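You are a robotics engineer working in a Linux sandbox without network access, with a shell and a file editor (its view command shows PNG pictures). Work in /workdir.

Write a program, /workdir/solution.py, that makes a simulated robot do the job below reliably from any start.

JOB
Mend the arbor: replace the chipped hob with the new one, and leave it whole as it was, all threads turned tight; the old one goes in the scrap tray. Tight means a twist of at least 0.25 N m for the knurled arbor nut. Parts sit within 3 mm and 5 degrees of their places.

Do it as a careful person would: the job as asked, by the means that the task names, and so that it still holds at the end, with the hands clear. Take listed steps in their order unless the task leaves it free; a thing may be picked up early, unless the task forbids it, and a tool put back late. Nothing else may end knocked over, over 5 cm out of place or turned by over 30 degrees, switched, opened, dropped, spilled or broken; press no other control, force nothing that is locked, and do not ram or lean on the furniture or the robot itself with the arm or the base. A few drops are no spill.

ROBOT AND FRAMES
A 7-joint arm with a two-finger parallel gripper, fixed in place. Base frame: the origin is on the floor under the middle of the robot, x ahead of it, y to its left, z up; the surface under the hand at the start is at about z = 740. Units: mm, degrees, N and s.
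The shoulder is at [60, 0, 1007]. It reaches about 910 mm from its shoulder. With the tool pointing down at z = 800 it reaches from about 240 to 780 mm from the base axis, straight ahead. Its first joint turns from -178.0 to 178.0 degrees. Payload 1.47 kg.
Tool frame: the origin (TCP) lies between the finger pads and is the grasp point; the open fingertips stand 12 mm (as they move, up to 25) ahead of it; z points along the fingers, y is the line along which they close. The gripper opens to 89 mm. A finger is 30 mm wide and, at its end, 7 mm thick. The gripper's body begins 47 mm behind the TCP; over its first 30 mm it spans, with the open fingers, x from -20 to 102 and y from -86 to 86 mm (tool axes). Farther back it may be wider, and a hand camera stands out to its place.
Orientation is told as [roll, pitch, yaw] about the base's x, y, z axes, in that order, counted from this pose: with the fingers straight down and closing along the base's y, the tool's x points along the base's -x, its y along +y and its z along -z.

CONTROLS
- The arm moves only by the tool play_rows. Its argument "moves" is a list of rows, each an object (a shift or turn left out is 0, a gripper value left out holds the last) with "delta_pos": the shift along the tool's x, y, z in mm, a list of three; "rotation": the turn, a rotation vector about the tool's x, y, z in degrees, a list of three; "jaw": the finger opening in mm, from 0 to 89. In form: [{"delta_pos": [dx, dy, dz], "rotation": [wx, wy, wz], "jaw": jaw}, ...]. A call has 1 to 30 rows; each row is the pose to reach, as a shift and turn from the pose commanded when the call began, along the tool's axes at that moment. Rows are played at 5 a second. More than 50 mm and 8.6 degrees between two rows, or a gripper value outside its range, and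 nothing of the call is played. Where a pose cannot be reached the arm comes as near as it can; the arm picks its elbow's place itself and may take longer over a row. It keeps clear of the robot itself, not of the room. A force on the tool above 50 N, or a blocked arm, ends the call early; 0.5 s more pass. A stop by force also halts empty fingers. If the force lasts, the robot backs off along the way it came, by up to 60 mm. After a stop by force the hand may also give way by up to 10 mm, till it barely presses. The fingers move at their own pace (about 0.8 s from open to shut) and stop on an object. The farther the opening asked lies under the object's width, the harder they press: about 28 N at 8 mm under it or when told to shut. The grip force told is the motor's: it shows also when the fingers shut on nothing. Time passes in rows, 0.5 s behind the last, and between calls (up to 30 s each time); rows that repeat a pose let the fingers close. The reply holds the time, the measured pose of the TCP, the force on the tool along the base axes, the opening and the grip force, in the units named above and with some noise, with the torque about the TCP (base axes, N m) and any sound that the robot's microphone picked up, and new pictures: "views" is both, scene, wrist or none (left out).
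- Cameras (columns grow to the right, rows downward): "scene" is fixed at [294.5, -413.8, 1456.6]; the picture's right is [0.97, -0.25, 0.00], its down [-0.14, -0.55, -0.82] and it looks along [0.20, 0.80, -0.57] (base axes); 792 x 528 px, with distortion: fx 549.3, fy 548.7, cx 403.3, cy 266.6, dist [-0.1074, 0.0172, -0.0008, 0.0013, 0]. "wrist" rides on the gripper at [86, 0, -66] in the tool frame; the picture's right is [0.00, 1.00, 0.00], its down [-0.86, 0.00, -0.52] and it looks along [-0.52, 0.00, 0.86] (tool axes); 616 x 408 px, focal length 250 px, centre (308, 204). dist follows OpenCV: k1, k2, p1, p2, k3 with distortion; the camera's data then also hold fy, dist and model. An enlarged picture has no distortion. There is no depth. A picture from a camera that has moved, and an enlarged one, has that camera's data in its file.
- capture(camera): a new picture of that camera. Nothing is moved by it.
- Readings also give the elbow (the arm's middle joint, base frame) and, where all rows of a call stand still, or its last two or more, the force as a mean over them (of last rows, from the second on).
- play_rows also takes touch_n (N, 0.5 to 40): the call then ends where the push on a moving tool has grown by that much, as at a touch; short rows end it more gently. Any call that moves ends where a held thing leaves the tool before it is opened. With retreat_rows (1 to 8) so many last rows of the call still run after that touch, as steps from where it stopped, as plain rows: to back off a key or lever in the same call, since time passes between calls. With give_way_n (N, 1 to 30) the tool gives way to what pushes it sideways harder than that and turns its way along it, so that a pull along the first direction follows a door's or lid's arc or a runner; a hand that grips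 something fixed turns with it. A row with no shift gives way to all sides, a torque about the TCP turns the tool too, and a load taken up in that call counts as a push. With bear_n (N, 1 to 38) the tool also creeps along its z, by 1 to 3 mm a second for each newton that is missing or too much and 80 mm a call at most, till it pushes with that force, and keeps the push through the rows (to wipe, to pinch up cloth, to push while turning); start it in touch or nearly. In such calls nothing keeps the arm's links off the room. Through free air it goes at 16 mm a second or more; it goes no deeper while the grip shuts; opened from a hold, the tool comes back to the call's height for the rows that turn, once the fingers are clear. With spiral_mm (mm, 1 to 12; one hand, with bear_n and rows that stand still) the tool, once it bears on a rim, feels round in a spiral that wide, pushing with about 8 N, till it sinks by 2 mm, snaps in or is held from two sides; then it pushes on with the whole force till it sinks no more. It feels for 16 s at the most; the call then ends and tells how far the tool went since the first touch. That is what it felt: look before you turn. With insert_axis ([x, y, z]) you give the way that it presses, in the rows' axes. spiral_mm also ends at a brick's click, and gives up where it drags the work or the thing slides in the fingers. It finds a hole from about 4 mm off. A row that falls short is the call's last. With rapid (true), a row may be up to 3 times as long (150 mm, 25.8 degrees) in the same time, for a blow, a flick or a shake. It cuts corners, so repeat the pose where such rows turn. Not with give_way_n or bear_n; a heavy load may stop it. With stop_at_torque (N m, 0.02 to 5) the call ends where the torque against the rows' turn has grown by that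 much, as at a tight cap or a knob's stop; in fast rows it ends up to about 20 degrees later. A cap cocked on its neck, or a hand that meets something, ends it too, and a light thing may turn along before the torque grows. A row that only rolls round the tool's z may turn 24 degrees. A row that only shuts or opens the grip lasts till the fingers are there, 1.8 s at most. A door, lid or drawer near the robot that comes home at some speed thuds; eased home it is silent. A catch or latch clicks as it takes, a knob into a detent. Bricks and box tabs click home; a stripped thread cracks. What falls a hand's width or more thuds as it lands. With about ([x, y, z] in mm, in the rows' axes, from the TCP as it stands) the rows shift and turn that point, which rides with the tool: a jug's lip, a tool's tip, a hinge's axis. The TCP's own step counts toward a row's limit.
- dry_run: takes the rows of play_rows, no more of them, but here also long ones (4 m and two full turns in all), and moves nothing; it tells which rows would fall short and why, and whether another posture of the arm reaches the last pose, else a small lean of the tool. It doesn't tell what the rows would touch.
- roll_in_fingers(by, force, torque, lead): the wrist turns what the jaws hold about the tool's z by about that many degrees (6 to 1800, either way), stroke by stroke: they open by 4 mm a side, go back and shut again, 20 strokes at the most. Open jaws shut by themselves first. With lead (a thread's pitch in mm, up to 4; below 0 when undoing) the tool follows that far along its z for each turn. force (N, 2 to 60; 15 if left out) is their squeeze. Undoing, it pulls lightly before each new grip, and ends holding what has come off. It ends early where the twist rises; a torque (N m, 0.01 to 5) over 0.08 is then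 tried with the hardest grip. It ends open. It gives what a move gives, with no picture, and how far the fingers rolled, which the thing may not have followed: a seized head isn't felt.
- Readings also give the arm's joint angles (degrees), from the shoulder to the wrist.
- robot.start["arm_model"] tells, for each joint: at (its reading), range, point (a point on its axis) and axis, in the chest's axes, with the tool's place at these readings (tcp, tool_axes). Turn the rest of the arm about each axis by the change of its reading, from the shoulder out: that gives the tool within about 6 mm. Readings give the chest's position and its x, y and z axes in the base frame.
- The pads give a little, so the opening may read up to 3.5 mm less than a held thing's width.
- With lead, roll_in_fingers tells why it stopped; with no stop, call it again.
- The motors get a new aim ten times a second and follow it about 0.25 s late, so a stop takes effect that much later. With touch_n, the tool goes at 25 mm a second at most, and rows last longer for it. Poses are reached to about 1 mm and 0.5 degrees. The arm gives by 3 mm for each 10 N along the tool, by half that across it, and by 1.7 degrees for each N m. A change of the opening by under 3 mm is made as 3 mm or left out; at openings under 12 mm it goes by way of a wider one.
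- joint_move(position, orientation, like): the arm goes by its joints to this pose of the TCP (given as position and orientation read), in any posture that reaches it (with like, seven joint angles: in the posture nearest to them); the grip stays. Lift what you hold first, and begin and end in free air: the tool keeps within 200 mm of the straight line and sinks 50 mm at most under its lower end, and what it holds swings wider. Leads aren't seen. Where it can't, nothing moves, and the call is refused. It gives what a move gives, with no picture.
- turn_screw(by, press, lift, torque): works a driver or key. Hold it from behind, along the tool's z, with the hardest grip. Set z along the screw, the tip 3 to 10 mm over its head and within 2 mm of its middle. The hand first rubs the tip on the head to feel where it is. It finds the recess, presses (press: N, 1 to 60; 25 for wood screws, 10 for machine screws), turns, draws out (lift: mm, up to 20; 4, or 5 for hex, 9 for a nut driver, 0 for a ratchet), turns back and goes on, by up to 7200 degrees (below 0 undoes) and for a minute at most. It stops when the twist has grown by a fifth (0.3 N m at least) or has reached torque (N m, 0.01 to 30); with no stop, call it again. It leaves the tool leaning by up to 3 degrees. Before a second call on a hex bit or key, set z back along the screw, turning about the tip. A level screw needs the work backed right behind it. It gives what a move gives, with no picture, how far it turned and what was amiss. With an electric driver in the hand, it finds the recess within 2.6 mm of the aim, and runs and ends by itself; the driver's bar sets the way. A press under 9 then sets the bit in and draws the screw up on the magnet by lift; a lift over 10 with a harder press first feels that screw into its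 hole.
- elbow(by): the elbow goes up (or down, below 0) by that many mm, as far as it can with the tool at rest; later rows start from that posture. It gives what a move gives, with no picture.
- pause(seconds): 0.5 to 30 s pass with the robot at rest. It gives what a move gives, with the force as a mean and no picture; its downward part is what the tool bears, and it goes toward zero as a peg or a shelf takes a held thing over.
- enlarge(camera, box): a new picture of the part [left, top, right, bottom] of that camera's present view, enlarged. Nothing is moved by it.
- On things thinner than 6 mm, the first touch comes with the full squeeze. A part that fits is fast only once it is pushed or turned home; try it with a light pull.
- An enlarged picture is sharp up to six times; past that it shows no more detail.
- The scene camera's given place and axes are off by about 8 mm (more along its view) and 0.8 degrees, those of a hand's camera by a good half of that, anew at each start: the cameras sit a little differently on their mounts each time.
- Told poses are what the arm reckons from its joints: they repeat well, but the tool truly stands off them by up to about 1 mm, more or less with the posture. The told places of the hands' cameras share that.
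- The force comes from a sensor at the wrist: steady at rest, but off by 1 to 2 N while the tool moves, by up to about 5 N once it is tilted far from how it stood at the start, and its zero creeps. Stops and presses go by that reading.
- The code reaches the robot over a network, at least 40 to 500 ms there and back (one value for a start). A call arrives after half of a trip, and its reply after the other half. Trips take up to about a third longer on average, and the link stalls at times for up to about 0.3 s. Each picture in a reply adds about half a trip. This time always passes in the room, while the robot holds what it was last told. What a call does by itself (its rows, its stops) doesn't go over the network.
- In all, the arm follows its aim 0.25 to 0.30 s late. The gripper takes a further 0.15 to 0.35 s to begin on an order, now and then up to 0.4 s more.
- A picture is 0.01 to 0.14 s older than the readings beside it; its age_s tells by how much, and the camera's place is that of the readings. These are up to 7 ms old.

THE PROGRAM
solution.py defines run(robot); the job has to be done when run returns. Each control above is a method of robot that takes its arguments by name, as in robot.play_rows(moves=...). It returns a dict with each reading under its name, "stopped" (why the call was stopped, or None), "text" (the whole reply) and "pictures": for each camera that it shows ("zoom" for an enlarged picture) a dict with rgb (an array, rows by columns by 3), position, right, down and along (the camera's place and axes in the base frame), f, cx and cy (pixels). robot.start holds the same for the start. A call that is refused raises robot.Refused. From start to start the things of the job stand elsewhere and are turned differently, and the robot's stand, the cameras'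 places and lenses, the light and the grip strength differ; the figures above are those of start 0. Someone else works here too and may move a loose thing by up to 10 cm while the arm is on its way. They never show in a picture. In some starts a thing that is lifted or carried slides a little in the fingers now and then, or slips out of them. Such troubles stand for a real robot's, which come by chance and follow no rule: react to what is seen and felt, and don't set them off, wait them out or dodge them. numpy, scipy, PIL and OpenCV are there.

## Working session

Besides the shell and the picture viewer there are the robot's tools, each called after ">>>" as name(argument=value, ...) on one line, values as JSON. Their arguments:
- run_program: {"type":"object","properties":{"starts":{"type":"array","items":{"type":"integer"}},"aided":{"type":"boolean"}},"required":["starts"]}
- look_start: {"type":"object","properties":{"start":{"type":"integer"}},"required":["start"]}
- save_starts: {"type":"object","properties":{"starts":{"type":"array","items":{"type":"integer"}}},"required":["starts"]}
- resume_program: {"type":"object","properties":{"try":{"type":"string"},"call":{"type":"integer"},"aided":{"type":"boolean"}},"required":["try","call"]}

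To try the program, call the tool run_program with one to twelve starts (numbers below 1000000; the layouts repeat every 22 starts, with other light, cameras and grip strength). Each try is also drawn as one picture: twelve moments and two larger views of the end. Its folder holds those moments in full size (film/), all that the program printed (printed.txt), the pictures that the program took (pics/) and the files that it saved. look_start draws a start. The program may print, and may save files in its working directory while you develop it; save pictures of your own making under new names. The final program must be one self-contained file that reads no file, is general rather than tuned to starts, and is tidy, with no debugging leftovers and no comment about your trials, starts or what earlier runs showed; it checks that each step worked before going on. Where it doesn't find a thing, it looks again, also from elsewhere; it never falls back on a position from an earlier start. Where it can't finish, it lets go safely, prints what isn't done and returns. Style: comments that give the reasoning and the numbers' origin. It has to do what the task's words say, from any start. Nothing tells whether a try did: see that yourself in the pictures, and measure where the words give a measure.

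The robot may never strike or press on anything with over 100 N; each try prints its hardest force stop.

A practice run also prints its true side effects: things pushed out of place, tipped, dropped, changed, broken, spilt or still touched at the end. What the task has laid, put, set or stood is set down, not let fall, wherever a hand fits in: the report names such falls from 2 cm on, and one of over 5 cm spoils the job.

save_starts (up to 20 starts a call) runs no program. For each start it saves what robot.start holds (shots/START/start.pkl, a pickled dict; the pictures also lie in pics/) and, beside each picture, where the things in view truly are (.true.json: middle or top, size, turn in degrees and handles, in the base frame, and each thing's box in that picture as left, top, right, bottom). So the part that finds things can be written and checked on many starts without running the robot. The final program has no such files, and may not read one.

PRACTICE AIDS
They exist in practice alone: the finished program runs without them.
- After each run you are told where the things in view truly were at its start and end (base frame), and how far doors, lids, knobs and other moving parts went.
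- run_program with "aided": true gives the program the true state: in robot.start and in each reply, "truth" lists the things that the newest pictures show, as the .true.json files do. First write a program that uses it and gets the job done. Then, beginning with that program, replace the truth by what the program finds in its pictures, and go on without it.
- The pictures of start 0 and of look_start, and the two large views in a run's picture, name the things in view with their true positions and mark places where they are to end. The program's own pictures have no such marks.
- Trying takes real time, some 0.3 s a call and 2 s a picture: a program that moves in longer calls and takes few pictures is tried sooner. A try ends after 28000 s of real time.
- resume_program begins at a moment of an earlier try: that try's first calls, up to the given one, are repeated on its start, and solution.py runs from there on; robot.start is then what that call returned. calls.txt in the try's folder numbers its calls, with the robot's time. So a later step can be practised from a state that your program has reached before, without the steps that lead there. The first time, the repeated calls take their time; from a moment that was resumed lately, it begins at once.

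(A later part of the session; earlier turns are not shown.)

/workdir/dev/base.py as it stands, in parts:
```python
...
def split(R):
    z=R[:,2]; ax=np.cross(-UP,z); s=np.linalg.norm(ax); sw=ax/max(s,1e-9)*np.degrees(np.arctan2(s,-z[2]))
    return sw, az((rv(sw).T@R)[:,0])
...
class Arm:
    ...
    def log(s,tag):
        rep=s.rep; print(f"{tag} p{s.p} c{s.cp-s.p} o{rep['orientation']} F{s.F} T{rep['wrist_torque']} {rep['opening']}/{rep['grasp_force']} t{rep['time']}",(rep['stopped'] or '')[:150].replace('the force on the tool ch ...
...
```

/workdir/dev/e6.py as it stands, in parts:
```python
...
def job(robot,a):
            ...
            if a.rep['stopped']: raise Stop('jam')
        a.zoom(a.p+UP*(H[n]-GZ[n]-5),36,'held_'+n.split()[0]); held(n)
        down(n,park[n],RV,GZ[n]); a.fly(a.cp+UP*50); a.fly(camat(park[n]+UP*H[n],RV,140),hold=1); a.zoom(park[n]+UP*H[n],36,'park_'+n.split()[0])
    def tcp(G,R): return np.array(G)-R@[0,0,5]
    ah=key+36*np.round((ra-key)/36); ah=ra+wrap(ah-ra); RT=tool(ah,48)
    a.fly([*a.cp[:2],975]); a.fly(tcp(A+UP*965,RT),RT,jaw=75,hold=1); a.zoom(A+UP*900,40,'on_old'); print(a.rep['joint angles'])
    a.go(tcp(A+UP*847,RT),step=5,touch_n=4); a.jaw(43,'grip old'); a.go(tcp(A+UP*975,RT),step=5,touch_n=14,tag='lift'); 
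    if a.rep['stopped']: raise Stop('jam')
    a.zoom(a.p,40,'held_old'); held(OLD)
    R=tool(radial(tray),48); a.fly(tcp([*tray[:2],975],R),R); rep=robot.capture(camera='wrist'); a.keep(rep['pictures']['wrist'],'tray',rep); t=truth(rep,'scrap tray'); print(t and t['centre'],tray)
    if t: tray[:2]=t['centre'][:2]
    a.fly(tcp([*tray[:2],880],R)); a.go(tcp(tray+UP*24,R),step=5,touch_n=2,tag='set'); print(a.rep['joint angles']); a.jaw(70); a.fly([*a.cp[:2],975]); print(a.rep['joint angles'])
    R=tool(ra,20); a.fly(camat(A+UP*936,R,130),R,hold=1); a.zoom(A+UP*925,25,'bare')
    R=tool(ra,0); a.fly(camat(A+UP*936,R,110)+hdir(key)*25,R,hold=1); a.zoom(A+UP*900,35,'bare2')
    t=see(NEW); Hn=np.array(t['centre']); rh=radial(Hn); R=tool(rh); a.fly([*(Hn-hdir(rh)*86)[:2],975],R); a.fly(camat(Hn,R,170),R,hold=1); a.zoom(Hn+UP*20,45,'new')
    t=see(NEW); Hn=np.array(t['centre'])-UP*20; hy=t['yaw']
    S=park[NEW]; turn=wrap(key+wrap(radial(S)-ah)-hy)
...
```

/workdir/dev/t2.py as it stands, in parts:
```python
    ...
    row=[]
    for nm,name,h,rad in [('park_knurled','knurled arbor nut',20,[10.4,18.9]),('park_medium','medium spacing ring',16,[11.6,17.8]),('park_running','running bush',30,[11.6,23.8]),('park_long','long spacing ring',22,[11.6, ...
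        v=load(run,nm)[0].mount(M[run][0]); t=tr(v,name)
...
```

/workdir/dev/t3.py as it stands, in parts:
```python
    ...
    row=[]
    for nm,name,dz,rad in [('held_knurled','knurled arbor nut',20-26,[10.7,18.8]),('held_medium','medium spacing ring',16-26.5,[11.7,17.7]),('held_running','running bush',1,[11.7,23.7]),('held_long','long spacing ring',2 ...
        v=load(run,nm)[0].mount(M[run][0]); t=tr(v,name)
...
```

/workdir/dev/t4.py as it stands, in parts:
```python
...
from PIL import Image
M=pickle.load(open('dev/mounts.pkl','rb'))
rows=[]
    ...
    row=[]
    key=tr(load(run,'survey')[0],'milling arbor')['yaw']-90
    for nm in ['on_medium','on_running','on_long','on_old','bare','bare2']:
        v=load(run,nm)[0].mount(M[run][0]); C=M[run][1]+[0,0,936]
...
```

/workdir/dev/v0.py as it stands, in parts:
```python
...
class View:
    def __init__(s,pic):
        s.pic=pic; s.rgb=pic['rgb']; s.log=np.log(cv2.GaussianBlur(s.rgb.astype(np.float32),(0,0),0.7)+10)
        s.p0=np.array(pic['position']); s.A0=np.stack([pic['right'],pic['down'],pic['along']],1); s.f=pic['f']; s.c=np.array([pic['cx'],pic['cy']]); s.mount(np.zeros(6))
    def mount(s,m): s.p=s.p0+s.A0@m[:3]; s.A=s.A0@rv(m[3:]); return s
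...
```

View /workdir/pics/b.png

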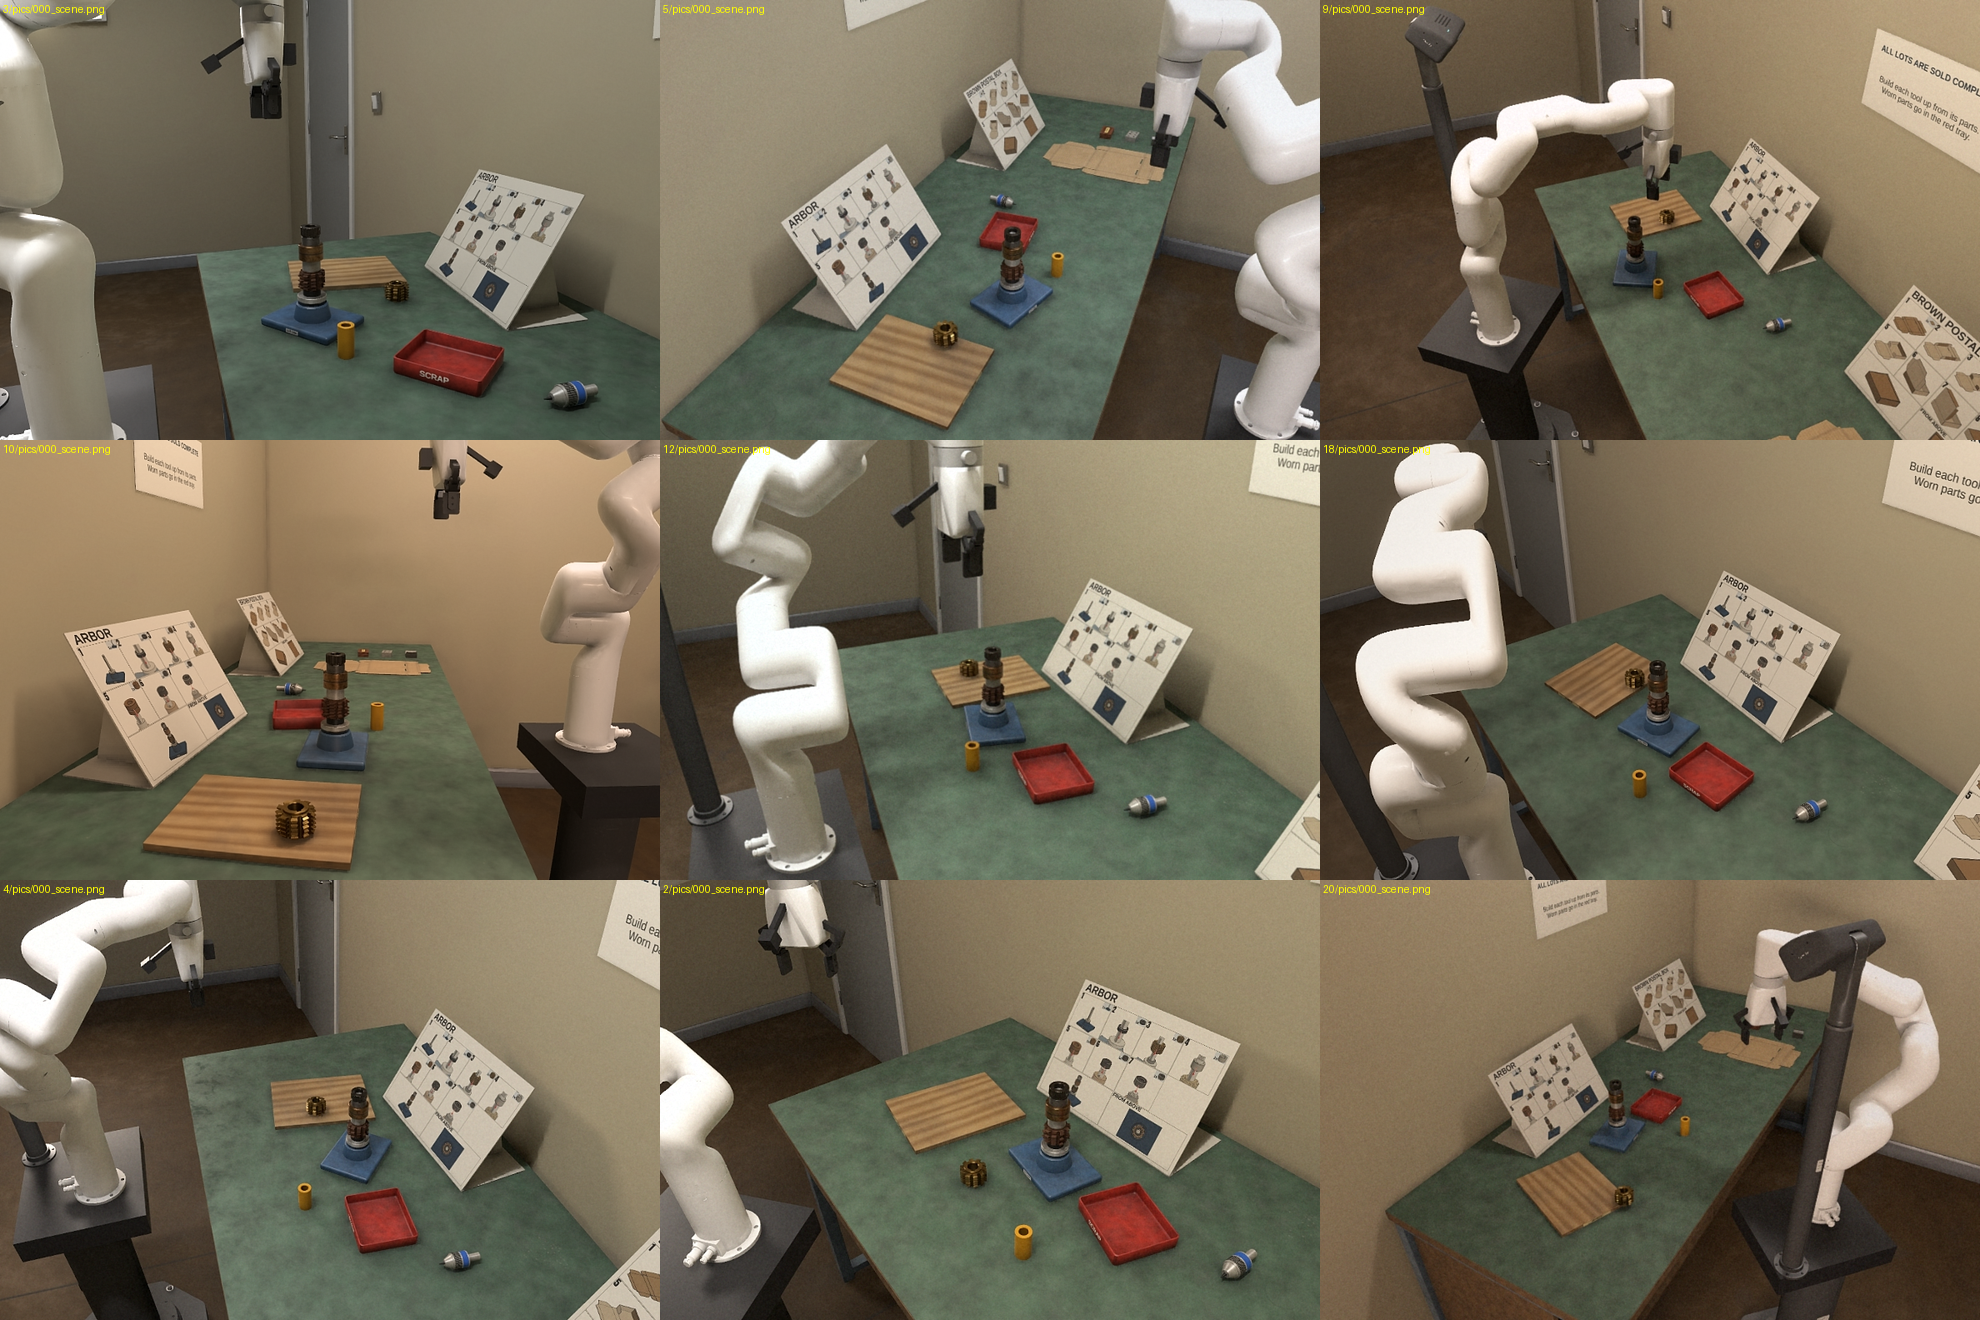

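```bash
mkdir -p /workdir/src && cd /workdir && cat > src/a_head.py <<'E'
"""Replace the chipped hob of the milling arbor.

From the top, the arbor carries a knurled nut, a medium ring, a bush, a long ring, the hob
and a short ring that can stay. All but the nut have a keyway for the shaft's long key.
The parts are taken off and parked on bare bench, the hobs are changed, and the stack is
rebuilt and screwed tight. Everything is located with the hand camera just before it is
touched, and every part is measured again in the fingers, where it may have slid.

Units are mm, degrees and N, in the base frame unless a comment says otherwise.
"""
from dataclasses import dataclass

import cv2
import numpy as np
from scipy.optimize import least_squares
from scipy.spatial.transform import Rotation

# ---------------------------------------------------------------- the work

TABLE = 740.0                # bench top, from the robot's description
CLUTTER = TABLE + 65         # over all loose things on the bench; the tallest is 60 high

# Sizes of the arbor and its parts, as measured with the hand camera and by touch.
BASE_TOP = TABLE + 15        # the blue foot plate, 170 x 130
SHAFT_TOP = TABLE + 196      # end of the thread, 20 across with a 1 mm chamfer
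KEY_TOP = TABLE + 174        # rounded end of the key, 5.8 wide, out to radius 13.8
CHAMFER = 0.6                # on the rims and bores of all parts
PITCH = 1.5                  # right-hand thread; the nut engages by about 7 mm
TRAY_FLOOR, TRAY_RIM = TABLE + 4, TABLE + 30    # the red tray, 150 x 130


@dataclass(frozen=True)
class Part:
    """A ring-shaped part. Its frame lies in the middle of its top face, x to the keyway."""
    name: str
    width: float             # between the jaws
    face: float              # radius of the turned rim (for a hob: of its hub)
    bore: float              # radius of the bore
    height: float
    seat: float              # height of its underside on the arbor
    hold: float              # height of the pads' middle over its underside
    teeth: int = 0
    keyed: bool = True


# The fingertips reach 19 mm past the pads' middle, so a hold of 21 keeps them off whatever
# the part stands on. The long ring is held higher: it sits so deep on the shaft that the
# palm would else meet the shaft's end.
NUT = Part("nut", 38, 19, 10.3, 20, TABLE + 186, 21, keyed=False)
MEDIUM_RING = Part("medium ring", 36, 18, 11.1, 16, TABLE + 170, 21.5)
BUSH = Part("bush", 48, 24, 11.1, 30, TABLE + 140, 24)
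LONG_RING = Part("long ring", 36, 18, 11.1, 22, TABLE + 118, 30.5)
OLD_HOB = Part("chipped hob", 53, 18, 11.1, 40, TABLE + 78, 30, teeth=10)
NEW_HOB = Part("new hob", 53, 18, 11.1, 40, TABLE + 78, 30, teeth=10)
SPACERS = (MEDIUM_RING, BUSH, LONG_RING)        # from the top down

# The hob sits too deep for a grip from above. With the hand tilted by this much, the
# shaft passes between the palm and the camera.
HOB_TILT = 48.0


class Failure(Exception):
    """A step did not work and no remedy is left."""


# ---------------------------------------------------------------- geometry

UP = np.array([0.0, 0.0, 1.0])
FLAT = np.array([1.0, 1.0, 0.0])
TOOL_DOWN = np.diag([-1.0, 1.0, -1.0])          # the tool's axes at orientation 0, 0, 0


def norm(v):
    return np.linalg.norm(v, axis=-1)


def wrap(angle):
    return (angle + 180) % 360 - 180


def turn(vector):
    """Matrix of a rotation vector."""
    return Rotation.from_rotvec(vector, degrees=True).as_matrix()


def turn_vector(matrix):
    return Rotation.from_matrix(matrix).as_rotvec(degrees=True)


def yaw(angle):
    return turn(UP * angle)


def heading(angle):
    return yaw(angle)[:, 0]


def azimuth(v):
    return np.degrees(np.arctan2(v[1], v[0]))


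def at_height(point, z):
    return np.array([point[0], point[1], z], float)


def hand_axes(direction, tilt=0.0):
    """Tool axes with the camera on the side of `direction` and the fingers tilted that way."""
    return yaw(direction) @ turn([0, -tilt, 0]) @ yaw(180) @ TOOL_DOWN


def grid(*axes):
    """All combinations of the given values, one to a row."""
    return np.stack(np.meshgrid(*axes, indexing="ij"), -1).reshape(-1, len(axes))


def span(half, step):
    count = int(np.ceil(half / step))
    return np.arange(-count, count + 1) * step


class Pose:
    """A place and a set of axes."""

    def __init__(self, p, axes=np.eye(3)):
        self.p, self.axes = np.array(p, float), axes

    def __matmul__(self, other):
        if isinstance(other, Pose):
            return Pose(self @ other.p, self.axes @ other.axes)
        return self.p + np.asarray(other, float) @ self.axes.T

    def inverse(self):
        return Pose(-self.p @ self.axes, self.axes.T)

    def shifted(self, by):
        return Pose(self.p + by, self.axes)

    def turned(self, vector, about):
        rotation = turn(vector)
        return Pose(about + rotation @ (self.p - about), rotation @ self.axes)

    @property
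    def lean(self):
        return np.degrees(np.arccos(np.clip(self.axes[2, 2], -1, 1)))


E
cat > src/b_vision.py <<'E'
# ---------------------------------------------------------------- pictures

class Picture:
    """A picture with its camera. `mount` corrects the told camera pose, in its own axes."""

    def __init__(self, data, mount=Pose([0, 0, 0])):
        self.told = Pose(data["position"], np.stack([data[k] for k in ("right", "down", "along")], 1))
        self.camera = self.told @ mount
        self.focal = np.array([data["f"], data.get("fy", data["f"])])
        self.centre = np.array([data["cx"], data["cy"]])
        self.distortion = data.get("dist")
        self.size = np.array(data["rgb"].shape[1::-1])
        # Logarithms make an edge in shadow count as much as one in full light.
        self.log = np.log(cv2.GaussianBlur(data["rgb"].astype(np.float32), (0, 0), 0.7) + 10)
        self.edge_maps = {}

    def project(self, points):
        local = (points - self.camera.p) @ self.camera.axes
        xy = local[..., :2] / np.maximum(local[..., 2:], 1e-3)
        if self.distortion is not None:         # radial terms only; the others are tiny
            r2 = np.minimum((xy ** 2).sum(-1, keepdims=True), 1.5)
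            xy = xy * (1 + self.distortion[0] * r2 + self.distortion[1] * r2 ** 2)
        return self.centre + self.focal * xy

    def sample(self, image, points, outside=0):
        """Values of an image of this picture's size at a 2-D array of points in space."""
        pixels = np.clip(self.project(points), -9, 9999).astype(np.float32)
        return cv2.remap(image, pixels, None, cv2.INTER_LINEAR, borderValue=[outside] * 3)

    def pixel_size(self, point):
        return ((point - self.camera.p) @ self.camera.axes[:, 2]) / self.focal[0]

    def edge_map(self, blur):
        """Edge directions as doubled angles, so that dark-light and light-dark agree.

        Each edge is scaled to a crest of about 1; steps of under 8 % fade out."""
        blur = round(max(blur, 0.6), 1)
        if blur not in self.edge_maps:
            smooth = cv2.GaussianBlur(self.log, (0, 0), blur)
            gx, gy = cv2.Sobel(smooth, -1, 1, 0) / 8, cv2.Sobel(smooth, -1, 0, 1) / 8
            xx, yy, xy = (gx * gx).mean(2), (gy * gy).mean(2), (gx * gy).mean(2)
            window = np.ones((2 * int(1.5 * blur + 1) + 1,) * 2, np.uint8)
            crest = cv2.dilate(xx + yy, window) + (0.08 / (2.5 * np.hypot(blur, 1))) ** 2
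            self.edge_maps[blur] = np.dstack([(xx - yy) / crest, 2 * xy / crest]).astype(np.float32)
        return self.edge_maps[blur]

    def normals(self, points, tangents):
        """Unit normals, in the picture, of curves in space."""
        along = self.project(points + 0.1 * tangents) - self.project(points)
        return along[..., ::-1] * [1, -1] / np.maximum(norm(along), 1e-9)[..., None]

    def match(self, curves, axes, places, blur):
        """How well the curves lie on edges (0 to 1) with their origin at each of the places."""
        points, tangents = curves[:, 0] @ axes.T, curves[:, 1] @ axes.T
        middle = places.mean(0)
        nx, ny = self.normals(middle + points, tangents).T
        wanted = np.stack([nx * nx - ny * ny, 2 * nx * ny], 1) / len(points)
        edges = self.edge_map(blur / self.pixel_size(middle))
        return np.concatenate([
            np.tensordot(self.sample(edges, chunk[:, None] + points), wanted, 2)
            for chunk in np.array_split(places, len(places) // 5000 + 1)])

    def nearest_edges(self, curves, pose, reach):
        """For each curve point the edge near it: its pixel, and its normal times a weight."""
        points, tangents = pose @ curves[:, 0], curves[:, 1] @ pose.axes.T
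        across = np.cross(tangents, pose.axes[:, 2])
        steps = span(reach + 0.5, 0.1)
        line = points[:, None] + steps[:, None] * across[:, None]
        profile = sum(self.sample(self.log, line + side * tangents[:, None]) for side in (-0.4, 0, 0.4)) / 3
        slope = norm(profile[:, 4:] - profile[:, :-4])
        before, here, after, steps = slope[:, :-2], slope[:, 1:-1], slope[:, 2:], steps[3:-3]
        merit = ((here >= before) & (here > after)) * np.minimum(here, 0.3) * np.exp(-0.5 * (steps / reach) ** 2)
        best = np.arange(len(points)), merit.argmax(1)
        bend = np.minimum(before[best] - 2 * here[best] + after[best], -1e-6)
        offset = steps[best[1]] + np.clip(0.05 * (before[best] - after[best]) / bend, -0.05, 0.05)
        pixels = self.project(points + offset[:, None] * across)
        weight = np.minimum(merit[best] / 0.12, 1) * ((pixels > 12) & (pixels < self.size - 12)).all(1)
        return pixels, self.normals(points, tangents) * self.pixel_size(pose.p), weight


# Curves are arrays of (point, tangent) in the frame of a part.

def circle(radius, z=0.0, count=60):
    angle = (np.arange(count) + 0.5) * 2 * np.pi / count
    outward = np.stack([np.cos(angle), np.sin(angle), 0 * angle], 1)
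    return np.stack([radius * outward + z * UP, np.cross(UP, outward)], 1)


def notch(inner, outer, half_width, z=0.0):
    """The two flanks and the end of a keyway or key."""
    flanks = [[[x, y, z], [1, 0, 0]] for x in np.linspace(inner, outer - 0.4, 6) for y in (-half_width, half_width)]
    end = [[[outer, y, z], [0, 1, 0]] for y in np.linspace(-0.8, 0.8, 6) * half_width]
    return np.array(flanks + end, float)


KEYWAY = notch(11.6, 14.3, 3.1)
KEY = notch(11.6, 13.8, 2.9, KEY_TOP - 2 - SHAFT_TOP)       # widest 2 mm under its tip
SHAFT_END = np.concatenate([circle(9), circle(10, -1)])


def face_rims(part):
    """The two rims of the top face, which show from every side."""
    return np.concatenate([circle(part.face - CHAMFER), circle(part.bore + CHAMFER)])


def visible_rims(part, eye, loose):
    """All rims that an eye at this point of the part's frame sees.

    The lower rims fix the part's lean, but only show if it is off the arbor (`loose`)."""
    def facing(curves, normal_out, normal_up):
        normal = normal_out * np.cross(curves[:, 1], UP) + normal_up * UP
        ray = eye - curves[:, 0]
        return curves[(normal * ray).sum(1) > 0.3 * norm(normal) * norm(ray)]

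    rims = [face_rims(part), facing(circle(part.face, -CHAMFER), 1, 1), facing(circle(part.bore, -CHAMFER), -1, 1)]
    if loose:
        bottom = CHAMFER - part.height
        deep = circle(part.bore, bottom)
        at_mouth = deep[:, 0] + (eye - deep[:, 0]) * -bottom / max(eye[2] - bottom, 1)
        rims.append(deep[norm(at_mouth[:, :2]) < part.bore - 0.7])
        if not part.teeth:
            rims.append(facing(circle(part.face, bottom), 1, 0))
    return np.concatenate(rims)


def best_match(pictures, curves, orientations, places, blur):
    """The best of all orientations at all places, as (pose, score)."""
    scores = np.array([np.mean([p.match(curves, axes, places, blur) for p in pictures], 0) for axes in orientations])
    i, j = np.unravel_index(scores.argmax(), scores.shape)
    return Pose(places[j], orientations[i]), scores[i, j]


def refine(pictures, curves_of, pose, freedom, axes=np.eye(3)):
    """Pull curves onto the nearest edges. Returns the pose and the share of points on edges.

    `curves_of(eye)` gives the curves seen from a point. `freedom` says how far the pose
    may well be off: three shifts and three turns along the given axes."""
    def moved(x):
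        return pose.turned(axes @ x[3:], pose.p).shifted(axes @ x[:3])

    def gaps(x):
        now = moved(x)
        return np.concatenate([((p.project(now @ c[:, 0]) - pixels) * normals).sum(1)
                               for p, c, (pixels, normals, _) in zip(pictures, curves, edges)])

    x = np.zeros(6)
    for reach in (1.2, 0.7, 0.4, 0.3):
        curves = [curves_of(moved(x).inverse() @ p.camera.p) for p in pictures]
        edges = [p.nearest_edges(c, moved(x), reach) for p, c in zip(pictures, curves)]
        weight = np.concatenate([e[2] for e in edges])
        # The arctangent keeps stray edges, such as those of shadows, from pulling hard.
        x = least_squares(lambda x: np.r_[weight * np.arctan(gaps(x) / (0.4 * reach)), 2 * x / freedom], x).x
    return moved(x), np.mean((np.abs(gaps(x)) < 0.2) & (weight > 0.3))


def find_notch(pictures, curves, pose, within=180):
    """Turn the pose about its z till the dark notch fits. Returns the pose and a score."""
    angles = span(within, 1.0)
    z = curves[0, 0, 2]
    probes = np.array([[[12.9, y + dy, z] for dy in (-0.4, 0, 0.4)] for y in (-4.6, -1.5, 1.5, 4.6)])
    scores = []
    for angle in angles:
        axes, merit = pose.axes @ yaw(angle), []
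        for picture in pictures:
            left, inside_left, inside_right, right = picture.sample(picture.log, pose.p + probes @ axes.T).mean(1)
            contrast = min(norm(left - inside_left), norm(right - inside_right))
            merit.append(picture.match(curves, axes, pose.p[None], 0.3)[0] * (0.5 + min(contrast, 0.5)))
        scores.append(np.mean(merit))
    pose = Pose(pose.p, pose.axes @ yaw(angles[np.argmax(scores)]))
    pose, _ = refine(pictures, lambda eye: curves, pose, [1e-3] * 5 + [3], pose.axes)
    return pose, max(scores)


E
cat > dev/t5.py <<'E'
import pickle,glob,time,sys
exec(open('src/a_head.py').read()+open('src/b_vision.py').read())
np.set_printoptions(precision=2,suppress=True,linewidth=200)
M=pickle.load(open('dev/mounts.pkl','rb'))
def load(run,nm):
    d=pickle.load(open(sorted(glob.glob(f'runs/{run}/v_*_{nm}.pkl'))[0],'rb')); m=M[run][0]
    return d,Picture(d,Pose(m[:3],turn(m[3:])))
def tr(d,name):
    for t in d['truth']:
        if t['name']==name and 'centre' in t: return t
N={'knurled':(NUT,'knurled arbor nut'),'medium':(MEDIUM_RING,'medium spacing ring'),'running':(BUSH,'running bush'),'long':(LONG_RING,'long spacing ring'),'hob':(NEW_HOB,'hob')}
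if __name__=='__main__':
  for run in M:
    for nm in ['park_knurled','park_medium','park_running','park_long','staged']:
        part,name=N[nm.split('_')[-1] if '_' in nm else 'hob']; d,p=load(run,nm); t=tr(d,name); C=np.array(t['centre'])+UP*part.height/2; t0=time.time()
        pose,s=best_match([p],face_rims(part),[np.eye(3)],C+grid(span(12,.6),span(12,.6),[0]),.5)
        pose,sh=refine([p],lambda e:visible_rims(part,e,True),pose,[2,2,3,.01,.01,.01])
        k,ks=find_notch([p],KEYWAY,pose)
        print(run,nm,pose.p-C,round(s,2),round(sh,2),'key',round(wrap(azimuth(k.axes[:,0])-t['yaw']),1),round(ks,2),round(time.time()-t0,1))
    key=tr(load(run,'survey')[0],'milling arbor')['yaw']-90
    for nm in ['on_medium','on_running','on_long','on_old','bare']:
        d,p=load(run,nm); C=M[run][1]+[0,0,936]
        pose,s=best_match([p],SHAFT_END,[np.eye(3)],C+grid(span(12,.6),span(12,.6),[0]),.4)
        pose,sh=refine([p],lambda e:SHAFT_END,pose,[2,2,.01,.01,.01,.01]); k,ks=find_notch([p],KEY,pose)
        print(run,nm,pose.p-C,round(s,2),round(sh,2),'key',round(wrap(azimuth(k.axes[:,0])-key),1),round(ks,2))
E
python dev/t5.py
```

```text
008_start0 park_knurled [-0.   -0.02  0.32] 0.58 0.87 key -179.8 0.09 0.1
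008_start0 park_medium [-0.9  -0.68  0.51] 0.65 0.79 key -0.1 0.7 0.1
008_start0 park_running [-0.23  0.14  0.48] 0.64 0.71 key 0.8 0.75 0.1
008_start0 park_long [-0.65  0.25  0.08] 0.48 0.72 key -0.0 0.8 0.1
008_start0 staged [-0.36  0.23 -0.51] 0.42 0.79 key 0.1 0.64 0.1
008_start0 on_medium [-0.36  0.09  0.  ] 0.37 0.94 key -69.0 0.0
008_start0 on_running [-0.14  0.23 -0.  ] 0.42 0.72 key -157.6 -0.02
008_start0 on_long [-0.33 -0.   -0.  ] 0.39 0.87 key -24.6 0.19
008_start0 on_old [-0.1  -0.21  0.  ] 0.34 0.6 key 1.5 0.21
008_start0 bare [-0.16 -0.15 -0.  ] 0.48 0.8 key 0.2 0.67
008_start1 park_knurled [0.48 0.05 0.66] 0.62 0.89 key -50.5 0.1 0.1
008_start1 park_medium [-0.77 -0.07  1.32] 0.8 0.92 key 0.1 0.76 0.1
008_start1 park_running [ 0.05 -0.22  0.97] 0.69 0.79 key 0.0 0.83 0.1
008_start1 park_long [-0.14  0.37  0.72] 0.48 0.79 key -0.2 0.78 0.1
008_start1 staged [ 0.79 -0.32  0.45] 0.57 0.84 key 0.2 0.8 0.1
008_start1 on_medium [-0.24 -0.15  0.  ] 0.44 0.94 key -25.3 0.03
008_start1 on_running [-0.26 -0.27  0.  ] 0.44 0.88 key 0.7 0.18
008_start1 on_long [-0.52  0.05 -0.  ] 0.44 0.92 key 25.2 0.18
008_start1 on_old [ 0.05  0.52 -0.  ] 0.43 0.94 key 0.2 0.08
008_start1 bare [-0.22  0.2  -0.  ] 0.38 0.88 key -0.2 0.53
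008_start2 park_knurled [-0.1  -0.73  0.98] 0.57 0.89 key 161.5 0.1 0.1
008_start2 park_medium [-0.85 -0.48  1.33] 0.58 0.74 key 0.2 0.76 0.1
008_start2 park_running [-0.4   0.09  1.11] 0.61 0.71 key -0.4 0.81 0.1
008_start2 park_long [-0.73  0.62  0.94] 0.44 0.77 key -0.1 0.84 0.1
008_start2 staged [-0.83  0.29  0.15] 0.51 0.77 key 0.2 0.82 0.1
008_start2 on_medium [-0.12  0.18  0.  ] 0.43 0.87 key 27.5 0.05
008_start2 on_running [-0.15  0.39  0.  ] 0.45 0.78 key 0.1 0.05
008_start2 on_long [-0.25  0.01  0.  ] 0.41 0.84 key -25.4 0.12
008_start2 on_old [ 0.03  0.53 -0.  ] 0.43 0.83 key -0.9 0.16
008_start2 bare [-0.27  0.59 -0.  ] 0.35 0.82 key -0.2 0.62
008_start6 park_knurled [-0.46  0.33  0.53] 0.46 0.83 key -96.9 0.15 0.1
008_start6 park_medium [-0.07 -0.79  0.6 ] 0.65 0.81 key -0.2 0.73 0.1
008_start6 park_running [-0.61 -0.66  0.56] 0.61 0.81 key -0.3 0.76 0.1
008_start6 park_long [-0.57 -0.1   0.43] 0.49 0.71 key -0.1 0.81 0.1
008_start6 staged [-1.14 -0.22  0.63] 0.61 0.88 key -0.3 0.79 0.1
008_start6 on_medium [ 0.34 -0.37  0.  ] 0.33 0.82 key 0.5 0.2
008_start6 on_running [ 0.28 -0.25 -0.  ] 0.37 0.71 key 0.2 0.45
008_start6 on_long [ 0.35 -0.11 -0.  ] 0.33 0.68 key -0.4 0.51
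008_start6 on_old [-0.52 -0.04 -0.  ] 0.4 0.78 key 141.7 0.1
008_start6 bare [ 0.12 -0.53 -0.  ] 0.45 0.82 key -0.4 0.55
008_start8 park_knurled [-1.06  1.4   1.23] 0.45 0.92 key -48.5 0.13 0.1
008_start8 park_medium [-0.36  1.54  1.01] 0.47 0.82 key -0.5 0.76 0.1
008_start8 park_running [-0.22  0.56  0.93] 0.55 0.82 key -0.1 0.82 0.1
008_start8 park_long [-1.23  1.09  0.77] 0.44 0.75 key -0.0 0.83 0.1
008_start8 staged [-0.93  0.94  0.19] 0.39 0.94 key 0.6 0.63 0.1
008_start8 on_medium [-0.19 -0.06  0.  ] 0.44 0.96 key -136.2 0.03
008_start8 on_running [ 0.11 -0.23  0.  ] 0.47 0.86 key -173.2 -0.0
008_start8 on_long [ 0.13 -0.09 -0.  ] 0.36 0.81 key -25.4 0.24
008_start8 on_old [ 0.59 -0.39 -0.  ] 0.38 0.82 key 140.6 0.1
008_start8 bare [ 0.24 -0.34 -0.  ] 0.4 0.81 key 0.3 0.39
008_start13 park_knurled [-0.58 -0.35  0.51] 0.52 0.93 key -50.4 0.1 0.1
008_start13 park_medium [-0.7  -0.95  0.69] 0.57 0.89 key 0.1 0.77 0.1
008_start13 park_running [-1.01  0.17  0.27] 0.64 0.85 key 0.2 0.87 0.1
008_start13 park_long [-0.68 -0.85  0.07] 0.45 0.76 key 0.1 0.82 0.1
008_start13 staged [-1.4   0.65 -0.19] 0.59 0.96 key 0.2 0.79 0.1
008_start13 on_medium [-0.3  -0.07 -0.  ] 0.38 0.88 key -0.6 0.05
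008_start13 on_running [-0.08  0.04 -0.  ] 0.51 0.97 key 0.3 0.33
008_start13 on_long [-0.29  0.01 -0.  ] 0.37 0.98 key -0.7 0.42
008_start13 on_old [-0.5  -0.23  0.  ] 0.42 0.6 key -0.1 0.2
008_start13 bare [-0.45 -0.07  0.  ] 0.44 0.78 key -0.5 0.7
```

```bash
cd /workdir && cat > dev/t6.py <<'E'
exec(open('dev/t5.py').read().split("if __name__")[0])
def in_hand(p,part,hand,pose):
    slides=grid(span(9,.7),[0],span(14,.7))@hand.axes.T
    leans=[turn(hand.axes[:,1]*a)@pose.axes for a in span(12,3)]
    curves=visible_rims(part,pose.inverse()@p.camera.p,True)
    q,s=best_match([p],curves,leans,pose.p+slides,.5)
    q,sh=refine([p],lambda e:visible_rims(part,e,True),q,[2,1,2,.3,3,.3],hand.axes)
    return q,s,sh
for run in M:
    for nm in ['held_knurled','held_medium','held_running','held_long','heldv_new','hover_hob','held_old','hover_long','hover_running','hover_medium']:
        k=nm.split('_')[1]; part,name=N[{'new':'hob','old':'hob'}.get(k,k)]
        if k=='old': name='chipped hob'
        if not glob.glob(f'runs/{run}/v_*_{nm}.pkl'): continue
        d,p=load(run,nm); t=tr(d,name); hand=Pose(d['p'],d['R']); t0=time.time()
        if t is None or d['opening']<30: continue
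        hold=part.hold+(1 if nm=='heldv_new' else -1 if k=='old' else 0)
        C=hand@[0,0,5]+UP*(part.height-hold)
        q,s,sh=in_hand(p,part,hand,Pose(C)); kk,ks=find_notch([p],KEYWAY,q)
        print(run,f'{nm:14s}',(q.p-C)@hand.axes,'lean',turn_vector(q.axes)@hand.axes,round(s,2),round(sh,2),'key',round(wrap(azimuth(kk.axes[:,0])-t['yaw']),1),round(ks,2),round(time.time()-t0,1))
E
python dev/t6.py
```

```text
008_start0 held_knurled   [-0.5   0.21  6.63] lean [-0.06 -0.08 -0.  ] 0.38 0.73 key 121.1 0.17 0.2
008_start0 held_medium    [-0.8   0.01  1.06] lean [-0.15  0.02 -0.  ] 0.38 0.78 key -0.2 0.66 0.2
008_start0 held_running   [-0.35 -0.19 -0.18] lean [-0.11  0.78  0.  ] 0.43 0.68 key 1.1 0.78 0.2
008_start0 held_long      [-0.92  0.37  0.73] lean [-0.11 -0.08 -0.  ] 0.39 0.74 key -0.5 0.74 0.2
008_start0 heldv_new      [-2.72  0.4   2.13] lean [ 0.06 -0.63  0.  ] 0.42 0.53 key -0.9 0.76 0.2
008_start0 hover_hob      [-0.95  0.35 -0.28] lean [-0.06  0.08 -0.07] 0.37 0.79 key -0.1 0.64 0.2
008_start0 held_old       [-0.56  0.21 -0.28] lean [0.06 0.51 0.06] 0.59 0.65 key -0.5 0.63 0.2
008_start1 held_knurled   [-5.56  0.35  3.  ] lean [ 0.03 -2.64  0.  ] 0.44 0.66 key -136.8 0.12 0.2
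008_start1 held_medium    [-0.14 -0.47  0.52] lean [ 0.12 -0.18  0.  ] 0.35 0.76 key 0.5 0.71 0.2
008_start1 held_running   [0.5  0.23 0.41] lean [ 0.1   0.35 -0.  ] 0.4 0.82 key 0.3 0.74 0.2
008_start1 held_long      [ 0.43 -0.01 -0.23] lean [ 0.14  0.23 -0.  ] 0.38 0.79 key 0.5 0.74 0.2
008_start1 heldv_new      [-1.29  0.31 -0.47] lean [0.08 0.21 0.  ] 0.43 0.76 key 0.1 0.78 0.2
008_start1 hover_hob      [ 0.83 -0.31  0.51] lean [0.11 0.07 0.12] 0.44 0.94 key -0.1 0.82 0.2
008_start1 held_old       [ 0.48  0.02 -0.1 ] lean [-0.11  0.26 -0.12] 0.57 0.83 key -0.1 0.81 0.2
008_start1 hover_long     [-0.37  0.08 -0.17] lean [ 0.06  0.47 -0.  ] 0.34 0.65 key 0.4 0.76 0.2
008_start1 hover_running  [0.24 0.16 0.52] lean [ 0.13  0.54 -0.  ] 0.4 0.81 key -0.1 0.75 0.2
008_start1 hover_medium   [-0.7  -0.03  0.58] lean [ 0.01 -0.44 -0.  ] 0.34 0.74 key 0.3 0.76 0.2
008_start2 held_knurled   [-2.13  0.23  1.26] lean [-0.09  1.28  0.  ] 0.38 0.7 key -97.5 0.13 0.2
008_start2 held_medium    [-0.33 -0.11 -0.2 ] lean [ 0.08  0.22 -0.  ] 0.33 0.73 key -0.3 0.76 0.2
008_start2 held_running   [ 0.37  0.28 -0.21] lean [ 0.05  0.47 -0.  ] 0.39 0.78 key -0.4 0.74 0.2
008_start2 held_long      [-2.32  0.29  1.79] lean [ 0.03 -1.59  0.  ] 0.33 0.55 key 0.0 0.7 0.2
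008_start2 heldv_new      [-3.47  0.12  1.66] lean [-0.03 -1.53 -0.  ] 0.47 0.56 key 1.7 0.53 0.2
008_start2 hover_hob      [-0.42  0.18 -0.46] lean [ 0.13 -0.33  0.15] 0.45 0.88 key -0.4 0.69 0.3
008_start2 held_old       [-0.34 -0.01  0.51] lean [ 0.11 -0.08  0.12] 0.55 0.73 key 0.0 0.8 0.3
008_start6 held_knurled   [-4.22  0.14  3.63] lean [-0.05 -3.67 -0.  ] 0.45 0.61 key 56.6 0.22 0.2
008_start6 held_medium    [ 0.61 -0.26 -0.39] lean [ 0.02 -0.53  0.  ] 0.44 0.86 key -0.1 0.77 0.2
008_start6 held_running   [ 0.04 -0.23  0.02] lean [ 0.04 -0.08 -0.  ] 0.49 0.76 key 0.1 0.76 0.2
008_start6 held_long      [-0.13  0.17 -0.46] lean [-0.02 -0.11 -0.  ] 0.42 0.82 key -0.1 0.78 0.2
008_start6 heldv_new      [-1.12 -0.05  0.29] lean [-0.07  0.01 -0.  ] 0.43 0.84 key -0.6 0.79 0.2
008_start6 hover_hob      [ 0.35  0.1  -0.86] lean [ 0.05 -0.03  0.06] 0.46 0.91 key -0.5 0.78 0.2
008_start6 held_old       [ 0.49 -0.01 -1.35] lean [-0.09 -0.52 -0.1 ] 0.6 0.83 key -0.4 0.81 0.2
008_start6 hover_long     [-0.43 -0.1  -0.04] lean [-0.04  0.01 -0.  ] 0.37 0.53 key -0.8 0.64 0.3
008_start6 hover_running  [ 5.25 -0.5  14.49] lean [ -0.   -12.55  -0.  ] 0.11 0.09 key -175.1 0.06 0.3
008_start8 held_knurled   [-4.31 -0.03  3.04] lean [ 0.05 -2.98  0.  ] 0.4 0.63 key 8.8 0.1 0.2
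008_start8 held_medium    [-0.01 -0.17 -0.08] lean [-0.03 -0.3  -0.  ] 0.38 0.87 key 0.4 0.44 0.2
008_start8 held_running   [-0.79  0.04  0.04] lean [ 0.05  0.09 -0.  ] 0.5 0.86 key 0.0 0.7 0.2
008_start8 held_long      [-0.89  0.5  -0.47] lean [ 0.07  0.02 -0.  ] 0.34 0.85 key -0.0 0.74 0.2
008_start8 heldv_new      [-2.28 -0.18  1.27] lean [ 0.03 -1.54  0.  ] 0.46 0.68 key -1.4 0.71 0.2
008_start8 hover_hob      [ 0.5  -0.32 -0.28] lean [-0.14  0.09 -0.15] 0.39 0.89 key 0.5 0.5 0.3
008_start8 held_old       [ 0.61  0.23 -0.54] lean [-0.   -0.17 -0.  ] 0.57 0.8 key -0.2 0.79 0.3
008_start13 held_knurled   [-4.37  0.02  4.33] lean [ 0.01 -3.1   0.  ] 0.46 0.69 key 88.3 0.15 0.2
008_start13 held_medium    [-0.86 -0.36  0.82] lean [ 0.05 -0.06 -0.  ] 0.35 0.88 key 0.2 0.75 0.2
008_start13 held_running   [-0.28 -0.07  1.07] lean [ 0.12  0.17 -0.  ] 0.47 0.83 key 0.2 0.77 0.2
008_start13 held_long      [ 0.2  -0.01  0.54] lean [0.03 0.14 0.  ] 0.39 0.89 key 0.4 0.74 0.2
008_start13 heldv_new      [-3.95 -0.32  2.5 ] lean [-0.14 -2.09 -0.  ] 0.33 0.65 key 1.6 0.44 0.2
008_start13 hover_hob      [-0.89 -0.19 -0.96] lean [ 0.01 -0.16  0.01] 0.47 0.9 key 0.5 0.69 0.3
008_start13 held_old       [-0.57  0.18 -0.87] lean [ 0.   -0.26  0.  ] 0.58 0.85 key 0.1 0.85 0.2
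008_start13 hover_long     [-1.72 -0.12 -0.23] lean [ 0.18  0.91 -0.  ] 0.39 0.81 key -0.4 0.74 0.2
```

```bash
cd /workdir && cat > dev/t7.py <<'E'
exec(open('dev/t6.py').read().split("for run in M")[0])
from PIL import Image
ims=[]
for run,nm in [('008_start1','held_knurled'),('008_start6','held_knurled'),('008_start13','held_knurled'),('008_start2','held_long'),('008_start2','heldv_new'),('008_start13','heldv_new')]:
    k=nm.split('_')[1]; part,name=N[{'new':'hob','old':'hob'}.get(k,k)]
    d,p=load(run,nm); hand=Pose(d['p'],d['R'])
    hold=part.hold+(1 if nm=='heldv_new' else -1 if k=='old' else 0)
    C=hand@[0,0,5]+UP*(part.height-hold)
    q,sh=refine([p],lambda e:visible_rims(part,e,True),Pose(C),[1,1,.2,.1,.1,.1],hand.axes); print((q.p-C)@hand.axes,sh)
    im=(255*(d['rgb']/255.)**.55).astype(np.uint8); im=cv2.resize(im,None,fx=2,fy=2,interpolation=cv2.INTER_CUBIC)
    for u in p.project(q@visible_rims(part,q.inverse()@p.camera.p,True)[:,0]): cv2.circle(im,(int(u[0]*2+1),int(u[1]*2+1)),1,(255,0,0),-1)
    ims.append(im[120:760,300:940])
Image.fromarray(np.vstack([np.hstack(ims[:3]),np.hstack(ims[3:])])).save('pics/a.png')
E
python dev/t7.py
```

```text
[-0.5  0.2 -0. ] 0.470873786407767
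[ 0.    0.31 -0.07] 0.8634146341463415
[ 0.15 -0.29  0.22] 0.8349056603773585
[-0.11  0.23 -0.22] 0.6745283018867925
[-0.92  0.06 -0.12] 0.6290322580645161
[-0.53 -0.61 -0.18] 0.8609625668449198
```

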